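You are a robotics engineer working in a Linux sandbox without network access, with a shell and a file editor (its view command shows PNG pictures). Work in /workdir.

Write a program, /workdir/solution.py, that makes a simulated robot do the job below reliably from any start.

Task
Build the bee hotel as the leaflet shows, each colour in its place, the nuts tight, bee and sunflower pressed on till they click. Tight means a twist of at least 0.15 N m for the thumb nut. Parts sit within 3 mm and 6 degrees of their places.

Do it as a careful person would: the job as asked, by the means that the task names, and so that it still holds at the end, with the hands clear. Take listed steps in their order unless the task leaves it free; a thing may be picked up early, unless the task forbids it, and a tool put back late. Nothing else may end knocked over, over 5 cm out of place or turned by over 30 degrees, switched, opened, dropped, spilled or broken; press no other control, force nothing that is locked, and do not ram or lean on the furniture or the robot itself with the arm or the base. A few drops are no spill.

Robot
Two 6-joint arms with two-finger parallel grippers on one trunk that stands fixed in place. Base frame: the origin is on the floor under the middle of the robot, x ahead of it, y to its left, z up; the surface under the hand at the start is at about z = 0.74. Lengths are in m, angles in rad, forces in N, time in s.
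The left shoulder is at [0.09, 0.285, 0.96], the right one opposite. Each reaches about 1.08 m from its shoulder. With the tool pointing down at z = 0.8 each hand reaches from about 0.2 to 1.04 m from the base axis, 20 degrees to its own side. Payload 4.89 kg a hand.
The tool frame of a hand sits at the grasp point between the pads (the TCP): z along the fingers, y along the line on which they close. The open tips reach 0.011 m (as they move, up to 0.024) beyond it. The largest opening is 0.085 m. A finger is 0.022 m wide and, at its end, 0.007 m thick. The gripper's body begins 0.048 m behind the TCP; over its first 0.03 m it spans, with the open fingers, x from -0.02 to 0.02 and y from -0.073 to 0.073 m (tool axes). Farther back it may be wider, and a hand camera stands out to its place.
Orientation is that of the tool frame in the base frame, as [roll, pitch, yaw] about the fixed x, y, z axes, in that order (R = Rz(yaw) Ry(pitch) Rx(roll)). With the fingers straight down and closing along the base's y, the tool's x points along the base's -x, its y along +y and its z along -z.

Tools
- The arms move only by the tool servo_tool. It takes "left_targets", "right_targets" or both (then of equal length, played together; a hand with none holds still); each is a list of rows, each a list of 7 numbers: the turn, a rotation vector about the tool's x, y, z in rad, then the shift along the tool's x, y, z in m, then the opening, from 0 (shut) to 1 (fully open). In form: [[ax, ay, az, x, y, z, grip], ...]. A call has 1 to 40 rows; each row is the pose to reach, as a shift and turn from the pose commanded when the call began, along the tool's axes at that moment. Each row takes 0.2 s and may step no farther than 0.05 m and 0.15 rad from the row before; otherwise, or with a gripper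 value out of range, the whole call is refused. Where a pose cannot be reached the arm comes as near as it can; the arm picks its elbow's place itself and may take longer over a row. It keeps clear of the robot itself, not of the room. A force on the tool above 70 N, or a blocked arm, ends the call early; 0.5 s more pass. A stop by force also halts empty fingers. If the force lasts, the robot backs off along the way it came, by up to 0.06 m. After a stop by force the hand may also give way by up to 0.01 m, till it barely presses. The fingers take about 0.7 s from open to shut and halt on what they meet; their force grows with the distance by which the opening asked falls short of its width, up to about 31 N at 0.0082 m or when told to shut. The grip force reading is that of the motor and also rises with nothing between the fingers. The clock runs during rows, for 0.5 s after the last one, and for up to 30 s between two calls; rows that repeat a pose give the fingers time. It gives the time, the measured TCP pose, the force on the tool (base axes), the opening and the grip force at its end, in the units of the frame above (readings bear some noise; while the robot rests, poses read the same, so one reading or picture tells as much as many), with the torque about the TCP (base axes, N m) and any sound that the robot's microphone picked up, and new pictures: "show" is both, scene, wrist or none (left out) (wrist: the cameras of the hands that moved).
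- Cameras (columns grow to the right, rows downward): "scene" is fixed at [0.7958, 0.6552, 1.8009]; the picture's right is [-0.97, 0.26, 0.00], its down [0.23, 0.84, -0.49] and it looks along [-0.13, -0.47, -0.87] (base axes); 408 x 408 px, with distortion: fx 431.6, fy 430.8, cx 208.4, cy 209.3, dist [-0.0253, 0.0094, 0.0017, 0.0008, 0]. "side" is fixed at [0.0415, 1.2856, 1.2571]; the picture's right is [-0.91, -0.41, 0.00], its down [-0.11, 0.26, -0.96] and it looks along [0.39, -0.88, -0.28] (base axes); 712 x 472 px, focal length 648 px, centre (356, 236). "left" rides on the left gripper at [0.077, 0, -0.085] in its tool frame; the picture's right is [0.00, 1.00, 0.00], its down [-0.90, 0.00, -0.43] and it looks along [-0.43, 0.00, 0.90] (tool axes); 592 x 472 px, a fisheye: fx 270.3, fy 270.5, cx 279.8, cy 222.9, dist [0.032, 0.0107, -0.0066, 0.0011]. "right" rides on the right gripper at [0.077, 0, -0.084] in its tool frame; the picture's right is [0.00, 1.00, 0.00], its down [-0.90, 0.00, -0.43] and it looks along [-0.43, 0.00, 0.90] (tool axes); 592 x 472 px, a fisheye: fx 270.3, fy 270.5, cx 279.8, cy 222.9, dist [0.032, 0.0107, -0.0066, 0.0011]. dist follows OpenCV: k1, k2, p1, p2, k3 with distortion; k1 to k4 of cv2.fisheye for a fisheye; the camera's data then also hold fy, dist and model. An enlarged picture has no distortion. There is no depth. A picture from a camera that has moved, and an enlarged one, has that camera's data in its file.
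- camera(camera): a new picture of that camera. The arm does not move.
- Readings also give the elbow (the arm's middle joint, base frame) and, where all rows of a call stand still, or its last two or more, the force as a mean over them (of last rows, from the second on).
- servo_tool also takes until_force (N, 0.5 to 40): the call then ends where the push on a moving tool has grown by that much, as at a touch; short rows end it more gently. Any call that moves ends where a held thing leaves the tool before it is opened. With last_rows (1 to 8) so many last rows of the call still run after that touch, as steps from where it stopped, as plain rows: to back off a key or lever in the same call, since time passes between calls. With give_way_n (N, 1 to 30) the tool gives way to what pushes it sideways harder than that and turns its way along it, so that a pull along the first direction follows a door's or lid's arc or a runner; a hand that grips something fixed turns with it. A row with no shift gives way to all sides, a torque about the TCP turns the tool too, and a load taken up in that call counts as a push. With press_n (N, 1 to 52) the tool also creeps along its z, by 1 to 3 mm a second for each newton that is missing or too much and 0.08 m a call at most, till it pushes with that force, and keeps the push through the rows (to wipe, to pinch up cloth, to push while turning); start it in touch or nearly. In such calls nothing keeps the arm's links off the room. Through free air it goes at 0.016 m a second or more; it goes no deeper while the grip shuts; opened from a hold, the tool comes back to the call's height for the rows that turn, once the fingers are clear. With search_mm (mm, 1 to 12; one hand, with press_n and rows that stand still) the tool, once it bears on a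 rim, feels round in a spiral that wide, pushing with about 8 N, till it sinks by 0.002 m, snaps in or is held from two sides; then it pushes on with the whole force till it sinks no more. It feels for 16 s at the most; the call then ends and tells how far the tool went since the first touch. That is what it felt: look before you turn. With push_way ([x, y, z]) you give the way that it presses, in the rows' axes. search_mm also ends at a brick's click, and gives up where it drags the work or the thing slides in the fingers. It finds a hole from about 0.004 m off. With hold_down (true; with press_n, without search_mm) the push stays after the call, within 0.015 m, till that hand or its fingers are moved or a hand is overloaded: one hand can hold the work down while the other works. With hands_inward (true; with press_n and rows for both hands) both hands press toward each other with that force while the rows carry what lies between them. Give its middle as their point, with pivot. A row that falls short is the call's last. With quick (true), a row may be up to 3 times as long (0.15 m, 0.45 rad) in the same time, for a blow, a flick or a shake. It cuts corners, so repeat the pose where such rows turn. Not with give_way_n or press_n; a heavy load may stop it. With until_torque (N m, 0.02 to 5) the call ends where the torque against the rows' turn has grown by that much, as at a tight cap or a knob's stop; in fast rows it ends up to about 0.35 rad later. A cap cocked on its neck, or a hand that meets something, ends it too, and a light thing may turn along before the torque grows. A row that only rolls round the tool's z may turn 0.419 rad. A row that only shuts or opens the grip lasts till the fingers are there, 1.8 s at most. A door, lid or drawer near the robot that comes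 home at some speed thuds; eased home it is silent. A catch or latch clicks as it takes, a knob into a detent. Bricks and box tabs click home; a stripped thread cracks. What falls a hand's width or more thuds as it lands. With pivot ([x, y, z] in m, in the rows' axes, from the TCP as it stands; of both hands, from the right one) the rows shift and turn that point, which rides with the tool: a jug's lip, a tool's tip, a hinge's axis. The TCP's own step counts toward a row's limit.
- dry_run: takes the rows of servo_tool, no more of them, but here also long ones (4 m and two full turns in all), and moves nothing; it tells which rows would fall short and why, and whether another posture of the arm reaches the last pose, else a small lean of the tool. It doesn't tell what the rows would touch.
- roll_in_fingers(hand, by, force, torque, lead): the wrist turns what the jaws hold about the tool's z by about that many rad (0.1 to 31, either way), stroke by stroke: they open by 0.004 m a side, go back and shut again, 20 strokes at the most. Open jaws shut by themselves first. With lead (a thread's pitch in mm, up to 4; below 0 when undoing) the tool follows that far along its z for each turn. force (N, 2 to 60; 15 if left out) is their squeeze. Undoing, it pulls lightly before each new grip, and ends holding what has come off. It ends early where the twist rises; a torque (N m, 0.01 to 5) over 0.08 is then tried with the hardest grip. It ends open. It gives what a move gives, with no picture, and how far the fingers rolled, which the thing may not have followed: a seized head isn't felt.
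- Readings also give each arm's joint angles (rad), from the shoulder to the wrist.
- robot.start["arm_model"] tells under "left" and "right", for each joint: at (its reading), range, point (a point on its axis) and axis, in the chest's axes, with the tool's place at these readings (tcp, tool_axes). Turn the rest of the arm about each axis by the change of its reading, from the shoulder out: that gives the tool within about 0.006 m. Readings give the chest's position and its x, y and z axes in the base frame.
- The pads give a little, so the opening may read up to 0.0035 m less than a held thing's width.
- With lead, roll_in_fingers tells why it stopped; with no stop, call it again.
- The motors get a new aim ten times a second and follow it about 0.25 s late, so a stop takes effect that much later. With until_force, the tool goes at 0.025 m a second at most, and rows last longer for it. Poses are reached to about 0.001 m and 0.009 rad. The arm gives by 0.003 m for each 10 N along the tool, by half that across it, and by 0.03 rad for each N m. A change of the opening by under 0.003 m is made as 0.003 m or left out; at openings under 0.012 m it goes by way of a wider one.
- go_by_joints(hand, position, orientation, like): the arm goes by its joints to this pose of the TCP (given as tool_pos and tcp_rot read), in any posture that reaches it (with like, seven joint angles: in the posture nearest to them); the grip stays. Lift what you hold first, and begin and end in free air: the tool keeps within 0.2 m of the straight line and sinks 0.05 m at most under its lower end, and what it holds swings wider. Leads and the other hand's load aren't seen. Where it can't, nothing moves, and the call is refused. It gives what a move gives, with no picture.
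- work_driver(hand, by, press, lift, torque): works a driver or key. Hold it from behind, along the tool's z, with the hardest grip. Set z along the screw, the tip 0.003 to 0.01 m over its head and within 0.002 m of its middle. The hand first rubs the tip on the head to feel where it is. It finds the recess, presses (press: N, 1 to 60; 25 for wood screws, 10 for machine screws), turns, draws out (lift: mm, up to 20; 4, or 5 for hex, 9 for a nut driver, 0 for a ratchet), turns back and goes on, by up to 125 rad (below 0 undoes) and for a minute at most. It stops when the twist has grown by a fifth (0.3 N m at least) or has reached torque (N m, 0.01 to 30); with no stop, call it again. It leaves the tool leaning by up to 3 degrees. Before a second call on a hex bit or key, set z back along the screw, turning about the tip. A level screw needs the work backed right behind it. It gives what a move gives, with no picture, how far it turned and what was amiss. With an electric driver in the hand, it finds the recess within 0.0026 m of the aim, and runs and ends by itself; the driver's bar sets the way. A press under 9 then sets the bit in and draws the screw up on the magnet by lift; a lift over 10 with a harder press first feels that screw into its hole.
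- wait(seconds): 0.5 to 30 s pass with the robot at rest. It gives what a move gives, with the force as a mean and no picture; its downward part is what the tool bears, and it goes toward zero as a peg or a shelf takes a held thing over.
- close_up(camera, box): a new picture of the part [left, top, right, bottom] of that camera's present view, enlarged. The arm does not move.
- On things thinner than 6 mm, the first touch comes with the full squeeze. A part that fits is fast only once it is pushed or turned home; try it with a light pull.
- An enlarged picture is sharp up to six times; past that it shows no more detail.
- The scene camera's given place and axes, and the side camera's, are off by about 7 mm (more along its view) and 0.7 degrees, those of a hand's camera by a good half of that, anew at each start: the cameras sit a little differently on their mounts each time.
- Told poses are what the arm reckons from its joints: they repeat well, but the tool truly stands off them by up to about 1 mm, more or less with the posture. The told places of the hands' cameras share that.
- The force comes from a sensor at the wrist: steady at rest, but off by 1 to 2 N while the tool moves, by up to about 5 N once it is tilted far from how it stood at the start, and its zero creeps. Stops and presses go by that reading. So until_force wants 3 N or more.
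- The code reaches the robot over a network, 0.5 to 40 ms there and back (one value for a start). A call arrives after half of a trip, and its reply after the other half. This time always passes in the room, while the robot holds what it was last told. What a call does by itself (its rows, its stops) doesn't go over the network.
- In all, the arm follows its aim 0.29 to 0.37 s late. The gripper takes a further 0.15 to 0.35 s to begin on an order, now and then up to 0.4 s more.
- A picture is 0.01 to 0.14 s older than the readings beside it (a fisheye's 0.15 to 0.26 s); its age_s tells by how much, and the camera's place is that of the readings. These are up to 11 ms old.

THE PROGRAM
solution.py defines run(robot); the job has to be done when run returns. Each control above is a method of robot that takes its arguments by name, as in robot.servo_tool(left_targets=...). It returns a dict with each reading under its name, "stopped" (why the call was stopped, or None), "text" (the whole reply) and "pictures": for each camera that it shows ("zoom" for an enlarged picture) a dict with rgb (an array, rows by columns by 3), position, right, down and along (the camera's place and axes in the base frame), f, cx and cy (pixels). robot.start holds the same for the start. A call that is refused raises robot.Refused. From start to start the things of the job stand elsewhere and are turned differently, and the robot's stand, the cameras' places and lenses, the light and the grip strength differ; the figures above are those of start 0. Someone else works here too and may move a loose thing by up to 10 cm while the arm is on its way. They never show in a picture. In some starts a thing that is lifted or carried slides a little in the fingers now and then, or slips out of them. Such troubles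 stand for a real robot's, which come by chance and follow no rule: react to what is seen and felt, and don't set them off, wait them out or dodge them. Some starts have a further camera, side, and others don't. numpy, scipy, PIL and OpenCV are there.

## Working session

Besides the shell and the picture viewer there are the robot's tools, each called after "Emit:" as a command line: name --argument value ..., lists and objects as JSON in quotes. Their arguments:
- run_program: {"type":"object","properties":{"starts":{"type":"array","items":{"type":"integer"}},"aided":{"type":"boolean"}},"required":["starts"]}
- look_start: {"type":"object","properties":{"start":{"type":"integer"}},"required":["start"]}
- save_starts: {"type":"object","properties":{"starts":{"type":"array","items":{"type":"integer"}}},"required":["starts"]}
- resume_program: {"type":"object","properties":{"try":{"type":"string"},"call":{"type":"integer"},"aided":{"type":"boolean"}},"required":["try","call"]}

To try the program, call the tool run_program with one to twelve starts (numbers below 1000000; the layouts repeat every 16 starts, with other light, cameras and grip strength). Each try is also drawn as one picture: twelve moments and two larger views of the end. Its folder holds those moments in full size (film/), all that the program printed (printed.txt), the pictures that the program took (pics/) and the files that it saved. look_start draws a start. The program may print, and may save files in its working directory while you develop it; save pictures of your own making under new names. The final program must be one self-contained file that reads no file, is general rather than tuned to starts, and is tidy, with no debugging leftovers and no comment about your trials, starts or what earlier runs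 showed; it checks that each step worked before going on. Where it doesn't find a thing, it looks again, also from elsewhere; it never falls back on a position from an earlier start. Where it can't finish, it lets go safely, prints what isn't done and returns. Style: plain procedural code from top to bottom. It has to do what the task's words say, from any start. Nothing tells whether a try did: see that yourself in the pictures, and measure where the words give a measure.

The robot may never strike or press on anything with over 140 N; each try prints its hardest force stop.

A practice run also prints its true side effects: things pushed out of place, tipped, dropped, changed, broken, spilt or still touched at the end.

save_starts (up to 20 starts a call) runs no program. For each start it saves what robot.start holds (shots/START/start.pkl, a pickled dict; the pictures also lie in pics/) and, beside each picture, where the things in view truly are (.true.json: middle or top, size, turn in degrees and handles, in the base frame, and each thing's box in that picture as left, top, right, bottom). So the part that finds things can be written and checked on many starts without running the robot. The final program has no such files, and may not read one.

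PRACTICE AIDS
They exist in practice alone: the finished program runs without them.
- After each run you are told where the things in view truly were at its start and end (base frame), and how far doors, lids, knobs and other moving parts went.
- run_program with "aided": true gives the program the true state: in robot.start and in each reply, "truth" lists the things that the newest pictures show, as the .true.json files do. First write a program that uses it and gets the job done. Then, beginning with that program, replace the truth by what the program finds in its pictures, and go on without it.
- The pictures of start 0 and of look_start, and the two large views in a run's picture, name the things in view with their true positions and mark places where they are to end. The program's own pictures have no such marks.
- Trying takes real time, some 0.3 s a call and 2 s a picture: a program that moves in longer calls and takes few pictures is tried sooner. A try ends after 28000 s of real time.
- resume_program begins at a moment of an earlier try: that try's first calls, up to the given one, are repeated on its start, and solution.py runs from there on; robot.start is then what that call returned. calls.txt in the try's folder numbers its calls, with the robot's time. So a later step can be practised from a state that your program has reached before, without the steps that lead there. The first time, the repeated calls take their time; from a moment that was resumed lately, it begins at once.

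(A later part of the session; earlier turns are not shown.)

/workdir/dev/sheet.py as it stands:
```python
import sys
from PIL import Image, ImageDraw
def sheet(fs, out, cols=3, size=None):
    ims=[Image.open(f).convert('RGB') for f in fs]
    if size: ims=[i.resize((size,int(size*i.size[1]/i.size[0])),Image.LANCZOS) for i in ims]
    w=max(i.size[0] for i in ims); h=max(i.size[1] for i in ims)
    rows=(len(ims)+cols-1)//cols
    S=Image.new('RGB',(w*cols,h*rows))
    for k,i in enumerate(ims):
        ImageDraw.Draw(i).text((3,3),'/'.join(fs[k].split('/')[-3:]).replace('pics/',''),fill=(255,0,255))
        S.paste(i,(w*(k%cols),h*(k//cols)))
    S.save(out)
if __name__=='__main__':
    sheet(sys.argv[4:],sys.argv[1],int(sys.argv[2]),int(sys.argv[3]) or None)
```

View /workdir/pics/end28.png

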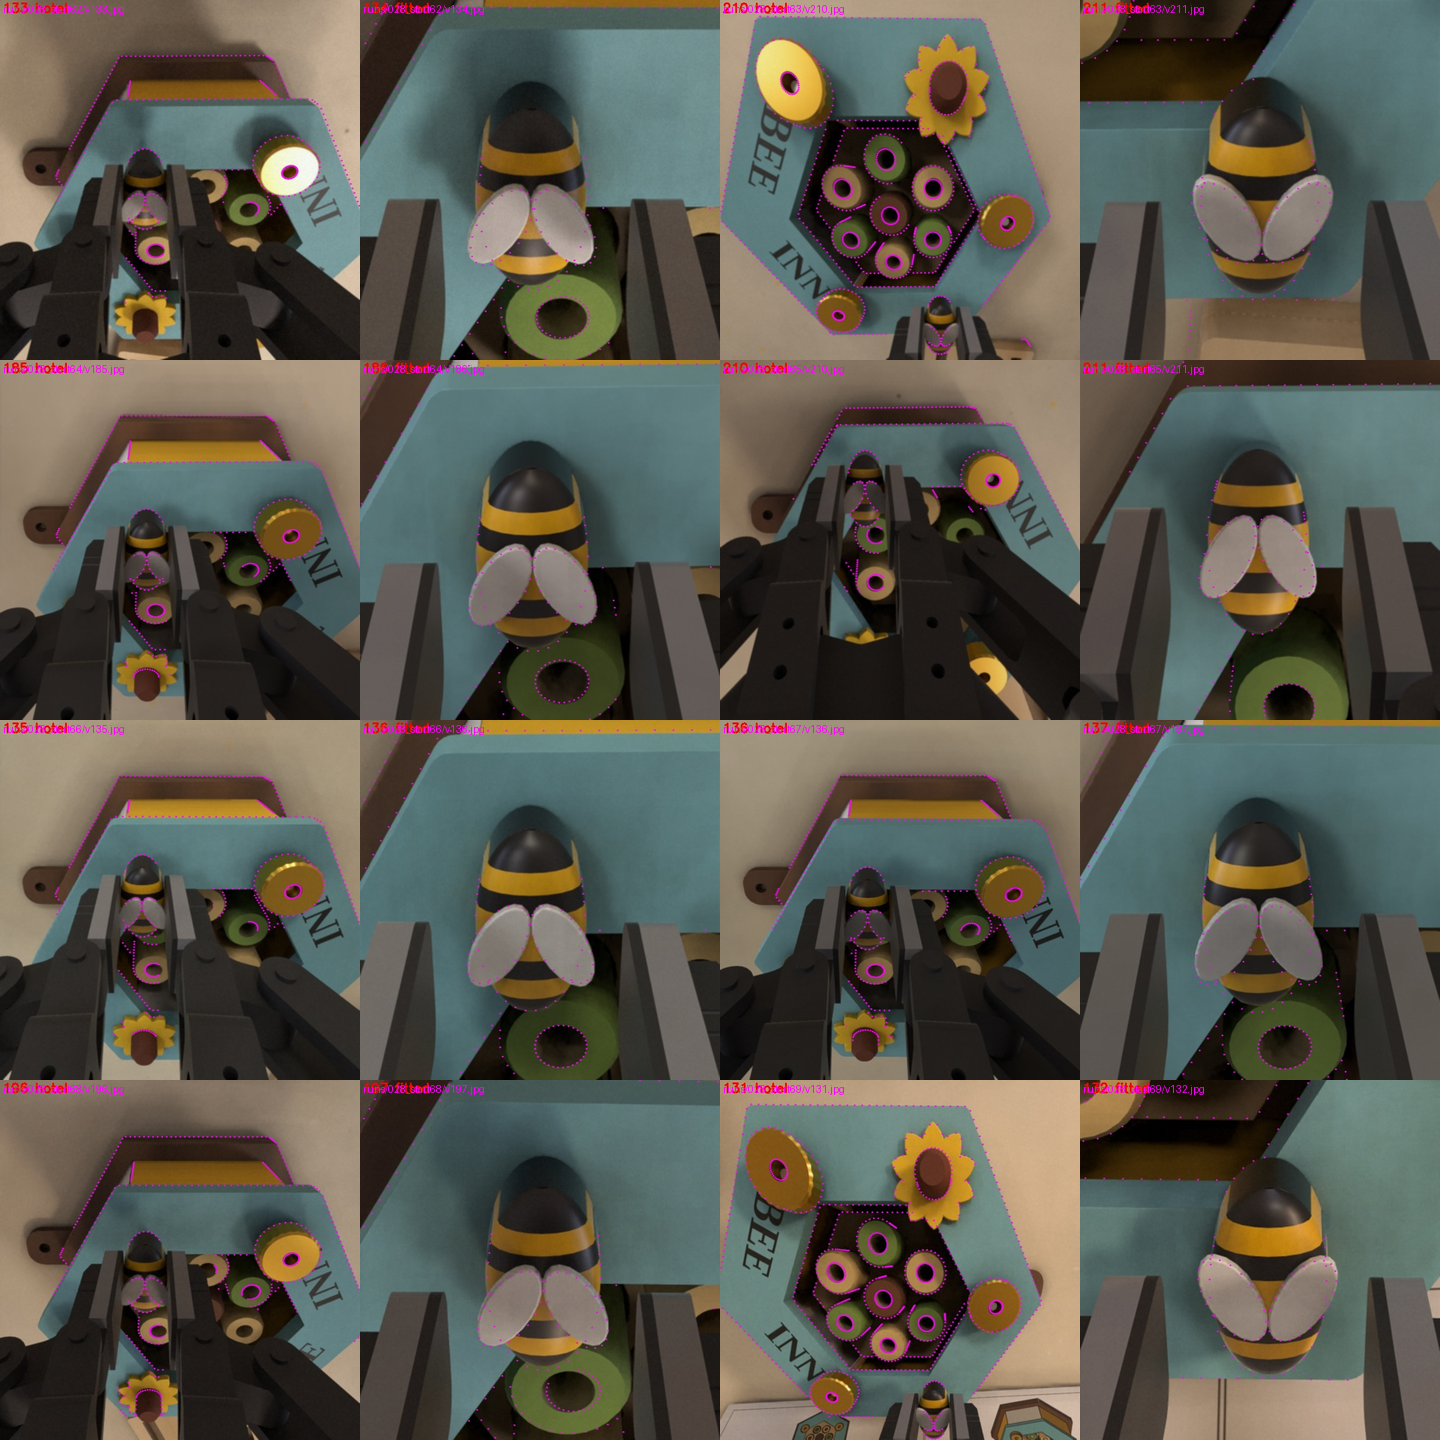

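```bash
cd /workdir; ls runs/003_start0/*.png; python3 dev/sheet.py pics/leaf.png 3 480 runs/003_start0/panel*.png; grep -h twists runs/02[478]*/log.txt | sed 's/  twists//' | paste - - - | cut -c1-220
```

```text
runs/003_start0/bee.png
runs/003_start0/bee2.png
runs/003_start0/board2.png
runs/003_start0/film.png
runs/003_start0/flower.png
runs/003_start0/flower2.png
runs/003_start0/leaf.png
runs/003_start0/panel0.png
runs/003_start0/panel1.png
runs/003_start0/panel2.png
runs/003_start0/panel3.png
runs/003_start0/panel4.png
runs/003_start0/panel5.png
runs/003_start0/panel6.png
runs/003_start0/panel7.png
runs/003_start0/panel8.png
runs/003_start0/panel9.png
runs/003_start0/rack.png
runs/003_start0/rack2.png
runs/003_start0/rim.png
runs/003_start0/rim2.png
 [0.19 0.26 0.29] z -0.2	 [0.1  0.13 0.13 0.18 0.2  0.24] z -1.1	 [0.17 0.18 0.22 0.26] z -0.8
 [0.16 0.25 0.28] z -0.3	 [0.18 0.22 0.26] z -0.6	 [0.12 0.18 0.22 0.17 0.06 0.21] z -1.4
 [0.14 0.18 0.23 0.25] z 0.2	 [0.14 0.15 0.18 0.2  0.24] z -0.1	 [0.17 0.22 0.27] z -1.0
 [0.13 0.13 0.05 0.11 0.15 0.25 0.32] z -3.9	 [0.15 0.2  0.22 0.26] z -0.9	 [0.26 0.28] z -0.6
 [0.24 0.27] z -1.1	 [0.18 0.19 0.25 0.26] z -0.6	 [0.22 0.24] z 0.4
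 [0.13 0.16 0.24 0.32] z 0.8	 [0.16 0.18 0.18 0.26 0.3 ] z -1.2	 [0.15 0.19 0.18 0.27 0.31] z 0.4
 [0.22 0.25] z -1.1	 [0.12 0.11 0.05 0.13 0.17 0.19 0.21 0.24] z -2.0	 [0.13 0.16 0.18 0.22 0.25] z -1.6
 [0.11 0.17 0.23 0.25] z -0.0	 [0.11 0.15 0.14 0.17 0.19 0.19 0.09 0.13] z -2.5	 [0.24 0.28] z -0.4
 [0.15 0.17 0.19 0.23 0.3 ] z -1.5	 [0.11 0.13 0.19 0.26 0.3 ] z -0.8	 [0.11 0.12 0.14 0.16 0.21 0.24] z -0.2
 [0.17 0.18 0.21 0.27] z 0.4	 [0.21 0.31] z -1.0	 [0.13 0.15 0.19 0.21 0.13 0.11 0.25] z -0.2
 [0.17 0.21 0.11 0.19 0.23] z 0.2	 [0.18 0.2  0.28] z -1.2	 [0.13 0.13 0.16 0.15 0.23 0.25] z -0.9
 [0.2  0.25 0.26] z -0.1	 [0.16 0.24 0.15 0.08 0.08 0.19 0.28] z -3.2	 [0.16 0.2  0.22] z -0.2
 [0.18 0.21 0.27] z -0.9	 [0.1  0.16 0.16 0.25 0.28] z 0.3	 [0.09 0.12 0.13 0.14 0.17 0.22 0.26] z -0.2
 [0.3  0.32] z -0.5	 [0.1  0.13 0.17 0.23 0.29] z -0.3	 [0.1  0.12 0.13 0.17 0.18 0.23 0.28] z -1.7
 [0.15 0.19 0.21 0.05 0.18 0.25] z -0.6	 [0.13 0.18 0.25 0.3 ] z -0.4	 [0.11 0.14 0.14 0.17 0.2  0.24 0.29] z -0.2
 [0.16 0.2  0.26] z -0.8	 [0.13 0.23 0.29] z -0.0	 [0.16 0.18 0.21 0.2 ] z -0.3
 [0.14 0.17 0.22 0.25] z -1.8	 [0.15 0.16 0.22 0.26] z -0.5	 [0.12 0.15 0.16 0.2  0.22 0.26] z 0.2
 [0.13 0.18 0.19 0.11 0.22 0.28] z -0.6	 [0.22 0.28] z -0.7	 [0.08 0.1  0.11 0.12 0.15 0.16 0.18 0.26] z -1.0
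 [0.31 0.35] z 0.5	 [0.15 0.2  0.23] z 0.5	 [0.13 0.2  0.25 0.3 ] z -0.3
 [0.13 0.14 0.16 0.22 0.25] z -1.1	 [0.19 0.18 0.21 0.26] z -0.9	 [0.08 0.12 0.14 0.2  0.26 0.32] z -0.7
 [0.13 0.16 0.17 0.21 0.24] z -0.7	 [0.16 0.17 0.21 0.26] z 0.5	 [0.15 0.2  0.24] z -0.1
 [0.09 0.09 0.13 0.15 0.17 0.17 0.05 0.19] z -0.0	 [0.26 0.3 ] z 0.5	 [0.09 0.13 0.16 0.18 0.25 0.3 ] z -1.2
 [0.22 0.27] z -1.0	 [0.17 0.21 0.25] z 0.3	 [0.17 0.19 0.21 0.24] z -1.5
```

View /workdir/pics/leaf.png

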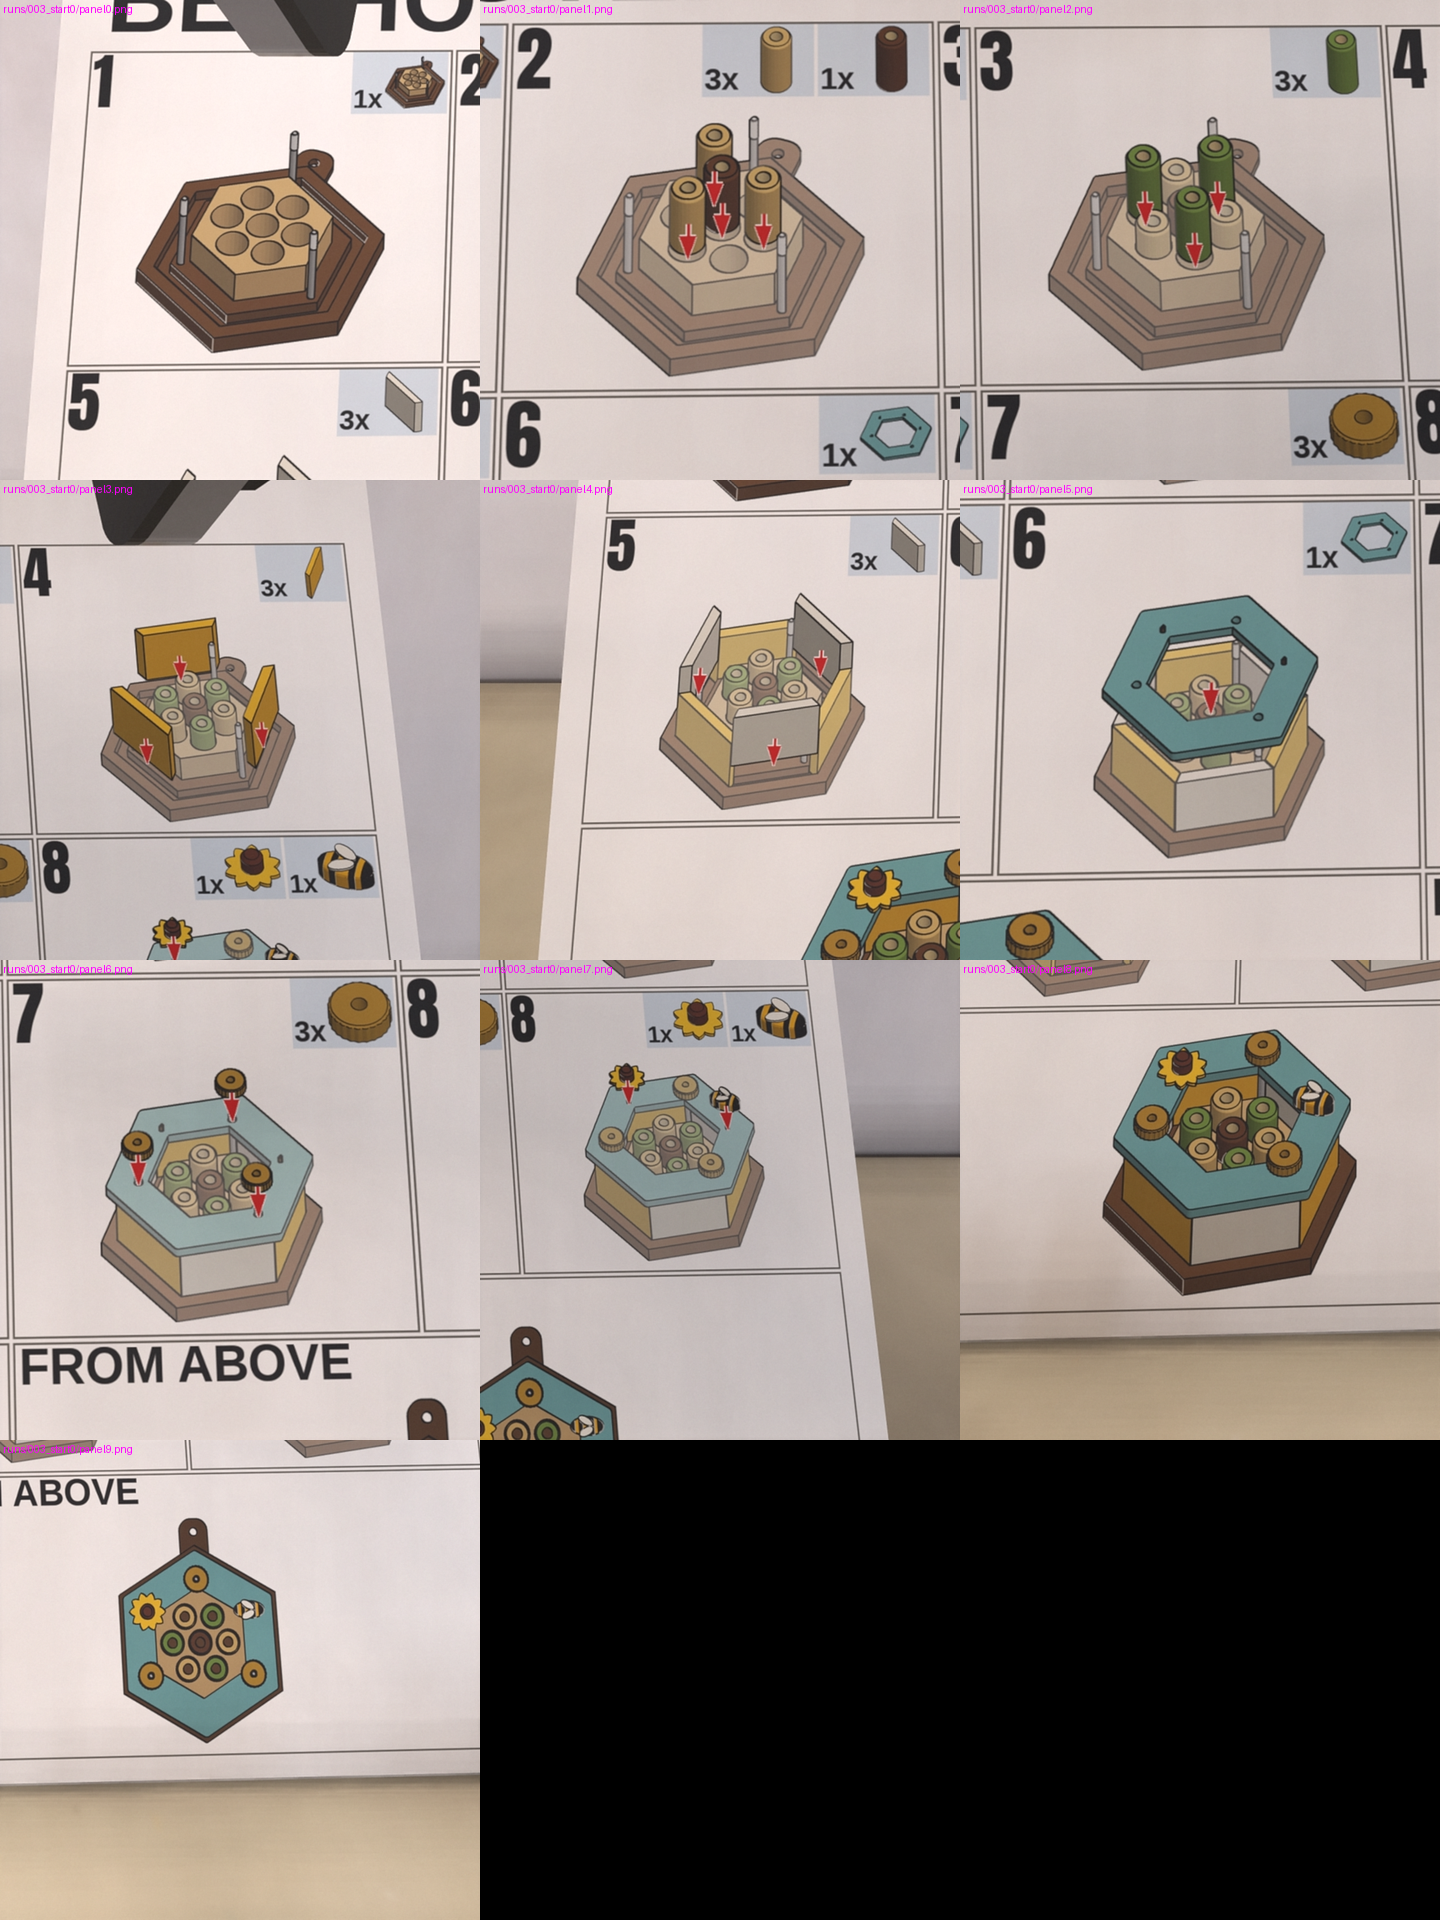

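```bash
cd /workdir; for s in 64 67 63; do grep -A45 "^pick sunflower" runs/028_start$s/log.txt | grep -vE "^\s+\(v|shares" | sed '/^pick bee/,$d' | cut -c1-150; done; grep -A45 "^pick bee" runs/028_start66/log.txt | grep -vE "^\s+\(v|shares" | cut -c1-150
```

```text
pick sunflower right 0.0 2.1 True [648. -82.]
pick sunflower right 0.0 2.1 True [649. -81.]
  shut 14.7 44.5 [-0.5  0.3  0.8] [ 0.1   0.51 -0.63]
  in hand share 1.00 hits 36 [-0.14 -0.07  0.22] [-0.0001  0.0038  0.0021]
  hotel share 0.98 hits 287 [1.36 0.87 0.25] 0.05 [0.0007 0.0005]
  lowered False [ 0.05 -0.03  9.87] [-0.7  0.6  0.6]
    [call 626] stopped: stopped in row 7 (right hand): touch
  lowered True [ 0.24 -0.62  3.37] [-0.6  0.3  0.1]
  in hand share 1.00 hits 33 [-0.35 -0.15  0.29] [-0.     -0.0027 -0.0007]
  hotel share 0.98 hits 279 [-0.09  0.18  0.05] -0.16 [-0.      0.0006]
  lowered False [ 0.54 -0.06 10.23] [-0.4  0.4  0. ]
    [call 631] stopped: stopped in row 8 (right hand): touch
  lowered True [-0.06 -0.06  3.13] [-0.6  0.6  0.2]
  in hand share 1.00 hits 36 [ 0.12 -0.14 -0.16] [0.0001 0.0034 0.0011]
  hotel share 0.98 hits 275 [ 0.01  0.09 -0.02] 0.05 [0.0003 0.0004]
  lowered False [-0.22 -0.1  10.01] [-0.6 -0.1  0.1]
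    [call 636] stopped: stopped in row 7 (right hand): touch
  lowered True [ 0.76 -0.03  4.92] [-0.7  0.6  0.6]
  in hand share 1.00 hits 34 [ 0.39 -0.15 -0.18] [-0.0001  0.003  -0.0041]
  hotel share 0.97 hits 281 [-0.16 -0.17 -0.1 ] -0.12 [0.0002 0.001 ]
  lowered False [-0.31  0.09 10.3 ] [-0.8  0.4  0.4]
    [call 641] stopped: stopped in row 9 (right hand): touch
  lowered True [ 0.39 -0.01  1.4 ] [-0.1  0.1  1.6]
    [call 642] heard: snap
  fitted share 0.97 hits 58 [-0.38  0.08  0.03] [0.97 0.97]
  [state at call 645]
pick sunflower right 0.0 2.0 True [ 840. -256.]
pick sunflower right 0.0 2.0 True [ 841. -255.]
  shut 14.8 26.9 [-1.  -0.1  0.5] [-0.43 -0.28  0.44]
  in hand share 1.00 hits 35 [ 0.27 -0.17 -0.18] [ 0.0002  0.0003 -0.0032]
  hotel share 0.94 hits 334 [1.89 0.75 0.07] -0.08 [-0.0025  0.0008]
  lowered False [ 0.49  0.35 10.16] [-1.3 -0.2  0.5]
    [call 490] stopped: stopped in row 7 (right hand): touch
  lowered True [-0.82 -0.03  3.86] [-1.9  0.5  0.4]
  in hand share 1.00 hits 35 [ 0.08 -0.02 -0.03] [ 0.0001 -0.0004  0.0004]
  hotel share 0.94 hits 327 [-0.14 -0.07 -0.03] -0.01 [-0.0025  0.0006]
  lowered False [ 0.19 -0.24  9.91] [-0.9 -0.2  0. ]
    [call 495] stopped: stopped in row 7 (right hand): touch
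  lowered True [-0.81  0.4   3.31] [-1.1 -0.3 -0.4]
  in hand share 1.00 hits 35 [-0.38  0.01  0.28] [-0.      0.0007 -0.0007]
  hotel share 0.93 hits 329 [ 0.22  0.13 -0.16] 0.02 [-0.0024  0.0004]
  lowered False [-0.55 -0.08  9.9 ] [-1.  -0.7 -0.4]
    [call 500] stopped: stopped in row 7 (right hand): touch
  lowered True [-0.85  0.28  3.6 ] [-1.3 -0.4  0.3]
  in hand share 1.00 hits 34 [ 0.47 -0.12  0.06] [ 0.      0.0086 -0.0015]
  hotel share 0.95 hits 334 [-0.34 -0.26  0.19] -0.01 [-0.0022  0.0006]
  lowered False [-0.4  -0.21 10.14] [-1.2  0.1  0.4]
    [call 505] stopped: stopped in row 9 (right hand): touch
  lowered True [-0.2   0.79  0.44] [-1.1 -0.3  0.9]
    [call 506] heard: snap
  fitted share 0.95 hits 57 [-1.13  0.75  0.01] [0.95 0.95]
  [state at call 509]
pick sunflower left 0.0 2.1 True [ 514. -286.]
pick sunflower left 0.0 2.1 True [ 514. -285.]
  shut 14.9 40.7 [-0.4 -1.2  0.2] [ 0.16 -0.62 -0.03]
  in hand share 1.00 hits 33 [-1.58 -0.01 -0.4 ] [0.0003 0.0042 0.0075]
  hotel share 0.97 hits 326 [-2.18 -0.4  -0.46] -0.29 [ 0.0009 -0.0021]
  lowered False [ 0.18 -0.06  9.66] [ 0.1 -0.7  0. ]
    [call 679] stopped: stopped in row 8 (left hand): touch
  lowered True [0.18 0.24 3.56] [-0.3 -1.  -0.7]
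  in hand share 0.94 hits 32 [ 0.05 -0.09  0.6 ] [ 0.0003 -0.0461  0.0001]
  hotel share 0.97 hits 332 [-0.14 -0.17  0.02] -0.02 [ 0.0011 -0.0019]
  lowered False [ 0.01  0.41 10.14] [ 0.2 -1.2 -0.2]
    [call 684] stopped: stopped in row 9 (left hand): touch
  lowered True [-0.03  0.35  1.65] [-0.1 -0.7  0.7]
    [call 685] heard: snap
  fitted share 0.97 hits 60 [-0.23  0.16  0.12] [0.97 0.97]
  [state at call 688]
pick bee left 0.0 4.6 True [ 536. -268.]
  shut 18.9 42.9 [0.1 1.5 1.1] [0.06 0.31 0.62]
  in hand share 0.89 hits 48 [-0.12 -0.21  1.23] [-0.0001 -0.0324 -0.0078]
  hotel share 0.96 hits 366 [ 0.84  0.36 -0.55] 0.16 [ 0.0008 -0.0023]
  lowered False [ 0.31 -0.98 10.19] [-0.1  2.4  0.2]
    [call 506] stopped: stopped in row 7 (left hand): touch
  lowered True [-0.12  0.79  4.88] [-0.3  1.9  0.6]
  in hand share 0.87 hits 48 [ 0.29 -0.12  0.08] [-0.0002  0.0001  0.0003]
  hotel share 0.96 hits 352 [-0.05  0.15 -0.02] -0.07 [ 0.0012 -0.0018]
  lowered False [0.56 0.3  9.93] [-0.5  1.3  0.4]
    [call 511] stopped: stopped in row 7 (left hand): touch
  lowered True [-0.95 -0.39  4.43] [0.3 1.5 1.1]
  in hand share 0.89 hits 48 [ 0.53 -0.22 -0.62] [-0.0003  0.0044 -0.    ]
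  hotel share 0.97 hits 353 [-0.06 -0.05 -0.07] 0.02 [ 0.0009 -0.0015]
  lowered False [ 0.48  0.6  10.42] [-0.3  1.6  0.4]
    [call 516] stopped: stopped in row 9 (left hand): touch
  lowered True [ 0.38 -1.1   0.62] [-0.3  1.7  1.8]
    [call 517] heard: snap
  fitted share 0.92 hits 61 [ 0.36 -0.13  0.9 ] [0.92 0.92]
The bee hotel is built.
```

```bash
cd /workdir; cat dev/src/30_arms.py
```

```text
# ---------------------------------------------------------------- the arms

FULL_OPENING = 85.0
LONGEST_STRETCH = 806.0      # from the shoulder to the end of the forearm
WIDEST_ROLL = 2.9
CARRY_HEIGHT = 108.0         # of whatever hangs lowest, above the table
CAMERA_PLACE = np.array([77.0, 0.0, -85.0])

link = dict(robot=None, surveys=0, heard='', plan=None)
hands = {hand: dict(new_thing('hand'), asked=FULL_OPENING, not_reached=[]) for hand in HANDS}


class Trouble(Exception):
    """A step did not work; the message says how."""


class Missing(Trouble):
    """A thing is not where it was last seen."""


def take_readings(reply):
    for hand, state in hands.items():
        if hand + '_tool_pos' in reply:
            state['pose'] = frame(*np.array(reply[hand + '_tool_pos']) * 1000)
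            state['pose'][:3, :3] = Rotation.from_euler('xyz', reply[hand + '_tcp_rot']).as_matrix()
            state['opening'] = reply[hand + '_grip_width'] * 1000
            state['force'] = np.array(reply[hand + '_ft_force'])


def call(control, **arguments):
    try:
        reply = getattr(link['robot'], control)(**arguments)
    except link['robot'].Refused as refusal:
        raise Trouble(f'{control} was refused: {refusal}')
    take_readings(reply)
    link['heard'] += ' '.join(line for line in reply['text'].splitlines() if line.startswith('heard'))
    return reply


def tool_of(hand):
    return hands[hand]['pose']


def other_hand(hand):
    return HANDS[1 - HANDS.index(hand)]


def pointing_down(yaw=0.0, tilt=0.0):
    """The tool's axes with the fingers down, then tilted about the line on which they close."""
    return frame(yaw=yaw) @ twist([0, np.pi - tilt, 0, 0, 0, 0])


def posture(hand, tool):
    """The arm's pan and stretch, the wrist's roll, and the middles of the two wrist housings."""
    side = 1 if hand == 'left' else -1
    shoulder = hands[hand]['shoulder']
    wrist = tool[:3, 3] - 242 * tool[:3, 2] - shoulder
    pan = np.arctan2(wrist[1], wrist[0]) + side * np.arcsin(min(1.0, 134 / norm(wrist[:2])))
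    across = np.array([-np.sin(pan), np.cos(pan), 0])
    ahead = np.cross(tool[:3, 2], across)
    ahead /= norm(ahead)
    housings = np.array([wrist - 100 * ahead, wrist - 100 * ahead + side * 134 * across])
    roll = np.arctan2(-tool[:3, 1] @ ahead, tool[:3, 1] @ np.cross(ahead, tool[:3, 2]))
    return pan, norm(housings[1]), roll, housings + shoulder


def reaches(hand, tool, spare=0.0):
    """Whether the arm takes this pose well within its ranges, clear of the trunk and of the other hand's resting place.

    The tool must not point far to the arm's side, since two axes of the wrist line up there."""
    pan, stretch, roll, housings = posture(hand, tool)
    sideways = tool[1, 2] * np.cos(pan) - tool[0, 2] * np.sin(pan)
    from_trunk = norm((housings[0] - hands[hand]['shoulder'])[::2])
    from_other = norm(tool[:2, 3] - 242 * tool[:2, 2] - rest_pose(other_hand(hand))[:2, 3])
    return (190 < stretch < LONGEST_STRETCH - spare and abs(roll) < WIDEST_ROLL - spare / 40 and abs(pan) < 1.25
            and abs(sideways) < 0.73 - spare / 200 and from_trunk > 195 + 2 * spare and from_other > 130 + 2 * spare)


def between(hand, start, goal, step):
    """Poses on a straight way, turning the way round that keeps the wrist within its range."""
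    ends = []
    for pose in (start, goal):
        axis = np.cross(-UP, pose[:3, 2])
        lean = axis / (norm(axis) + 1e-12) * np.arccos(np.clip(-pose[2, 2], -1, 1))
        yaw = yaw_of(twist([*-lean, 0, 0, 0]) @ pose @ inv(pointing_down()))
        pan, _, roll, _ = posture(hand, pose)
        ends.append(np.r_[lean, pose[:3, 3], pan + roll + wrapped(yaw - pan - roll)])
    change = ends[1] - ends[0]
    count = int(max(norm(change[3:6]) / step, (norm(change[:3]) + abs(change[6])) / 0.13)) + 1
    return [twist(e[:6]) @ pointing_down(e[6]) for e in np.linspace(ends[0], ends[1], count + 1)[1:]]


def play(hand, poses, **options):
    """Runs the tool through these poses, a row for each, in as many calls as that takes."""
    while True:
        rows = []
        for pose in poses[:40]:
            change = inv(tool_of(hand)) @ pose
            turn = Rotation.from_matrix(change[:3, :3]).as_rotvec()
            if norm(turn) > 2.7:
                break
            rows.append([*map(float, turn), *map(float, change[:3, 3] / 1000), hands[hand]['asked'] / FULL_OPENING])
        reply = call('servo_tool', **{hand + '_targets': rows}, **options)
        poses = poses[len(rows):]
        if reply['stopped'] or not poses:
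            return reply


def move(hand, goal, step=40.0, **options):
    return play(hand, between(hand, tool_of(hand), goal, step) + [goal] * 2, **options)


def set_opening(hand, opening):
    hands[hand]['asked'] = float(np.clip(opening, 0, FULL_OPENING))
    return play(hand, [tool_of(hand)] * 2)


# ---------------------------------------------------------------- keeping clear

def resting_things():
    return [thing for thing in things if all(thing['holder'] is not state for state in hands.values())]


def boxes_with_load(hand):
    """The hand's boxes, and one around what it holds."""
    boxes = gripper_boxes(max(hands[hand]['opening'], hands[hand]['asked']))
    for thing in load_of(hands[hand]):
        corners = carried(thing['pose'], np.vstack([one['corners'] for one in SHAPES[thing['kind']]['bodies']]))
        boxes = np.vstack([boxes, np.c_[corners.min(0), corners.max(0)].ravel()])
    return boxes


def corners_of(tool, boxes):
    return carried(tool, np.vstack([boxes[:, [i, j, k]] for i in (0, 1) for j in (2, 3) for k in (4, 5)]))


def clearance(hand, tool, boxes, points):
    """The least gap, up to 40 mm, from the hand and wrist to these points, the table top and the walls."""
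    local = carried(inv(tool), points)
    local = local[(norm(local[:, :2], axis=1) < 170) & (local[:, 2] < boxes[:, 5].max() + 40)]
    gaps = [norm(np.maximum(boxes[:, None, ::2] - local, local - boxes[:, None, 1::2]).clip(0), axis=2).min(initial=40)]
    gaps.append(corners_of(tool, boxes[6:15])[:, 2].min() - table_height[hand])
    housings = posture(hand, tool)[3]
    gaps.append(housings[:, 2].min() - table_height[hand] - 90)
    tall = points[points[:, 2] > housings[:, 2].min() - 110]
    gaps.append(norm(tall - housings[:, None], axis=2).min(initial=200) - 68)
    if first('table'):
        walls = first('table')['pose'][:2, 3] * [1, -1] + [400, 650]
        gaps.append((walls - corners_of(tool, boxes)[:, :2] * [1, -1]).min())
        gaps.append((walls - housings[:, :2] * [1, -1]).min() - 68)
    return min(gaps)


def at_carry_height(hand, tool, boxes, height=CARRY_HEIGHT):
    return raised(tool, max(0.0, table_height[hand] + height - corners_of(tool, boxes)[:, 2].min()))


def way_to(hand, goal):
    """Poses that lead up, over the things on the table, and down to the goal."""
    start, boxes, points = tool_of(hand), boxes_with_load(hand), points_of(resting_things())
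    best = -np.inf, None
    for height, pull in ((0, 0), (0, 60), (0, 140), (50, 0), (50, 140), (170, 0), (170, 220)):
        ends = [at_carry_height(hand, pose, boxes) for pose in (start, goal)]
        vias = [at_carry_height(hand, pose, boxes, CARRY_HEIGHT + height) for pose in ends]
        for via in vias:
            inward = hands[hand]['shoulder'][:2] - via[:2, 3]
            via[:2, 3] += inward / norm(inward) * min(pull, max(0.0, norm(inward) - 480))
        stops = [ends[0], *vias, ends[1]] if height or pull else ends
        across = [pose for a, b in zip(stops, stops[1:]) for pose in between(hand, a, b, 40)]
        if all(reaches(hand, pose, -5) for pose in across):
            gap = min(clearance(hand, pose, boxes, points) for pose in across)
            if gap > best[0]:
                best = gap, between(hand, start, ends[0], 30) + [ends[0]] + across + between(hand, ends[1], goal, 30)
            if gap > 14:
                break
    if best[0] < 3:
        raise Trouble(f'the {hand} hand has no clear way')
    return best[1]


def travel(hand, goal, opening=None):
    """Takes a hand to a pose in free air, after the other one has made room."""
    if norm(tool_of(other_hand(hand))[:3, 3] - rest_pose(other_hand(hand))[:3, 3]) > 30:
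        park(other_hand(hand))
    if opening is not None:
        hands[hand]['asked'] = opening
    near = raised(goal, 10)
    hands[hand]['not_reached'].append(goal)
    stopped = play(hand, way_to(hand, near) + between(hand, near, goal, 5.5) + [goal] * 2)['stopped']
    arrived = not stopped and norm(tool_of(hand)[:3, 3] - goal[:3, 3]) < 8
    if arrived or stopped and 'held thing' in stopped:
        hands[hand]['not_reached'].pop()
    if not arrived:
        raise Trouble(f'the {hand} hand was held up on its way: {stopped or "it fell short"}')


def rest_pose(hand):
    return frame(440, 450 if hand == 'left' else -450, 1050) @ pointing_down()


def park(hand):
    play(hand, way_to(hand, rest_pose(hand)))
```

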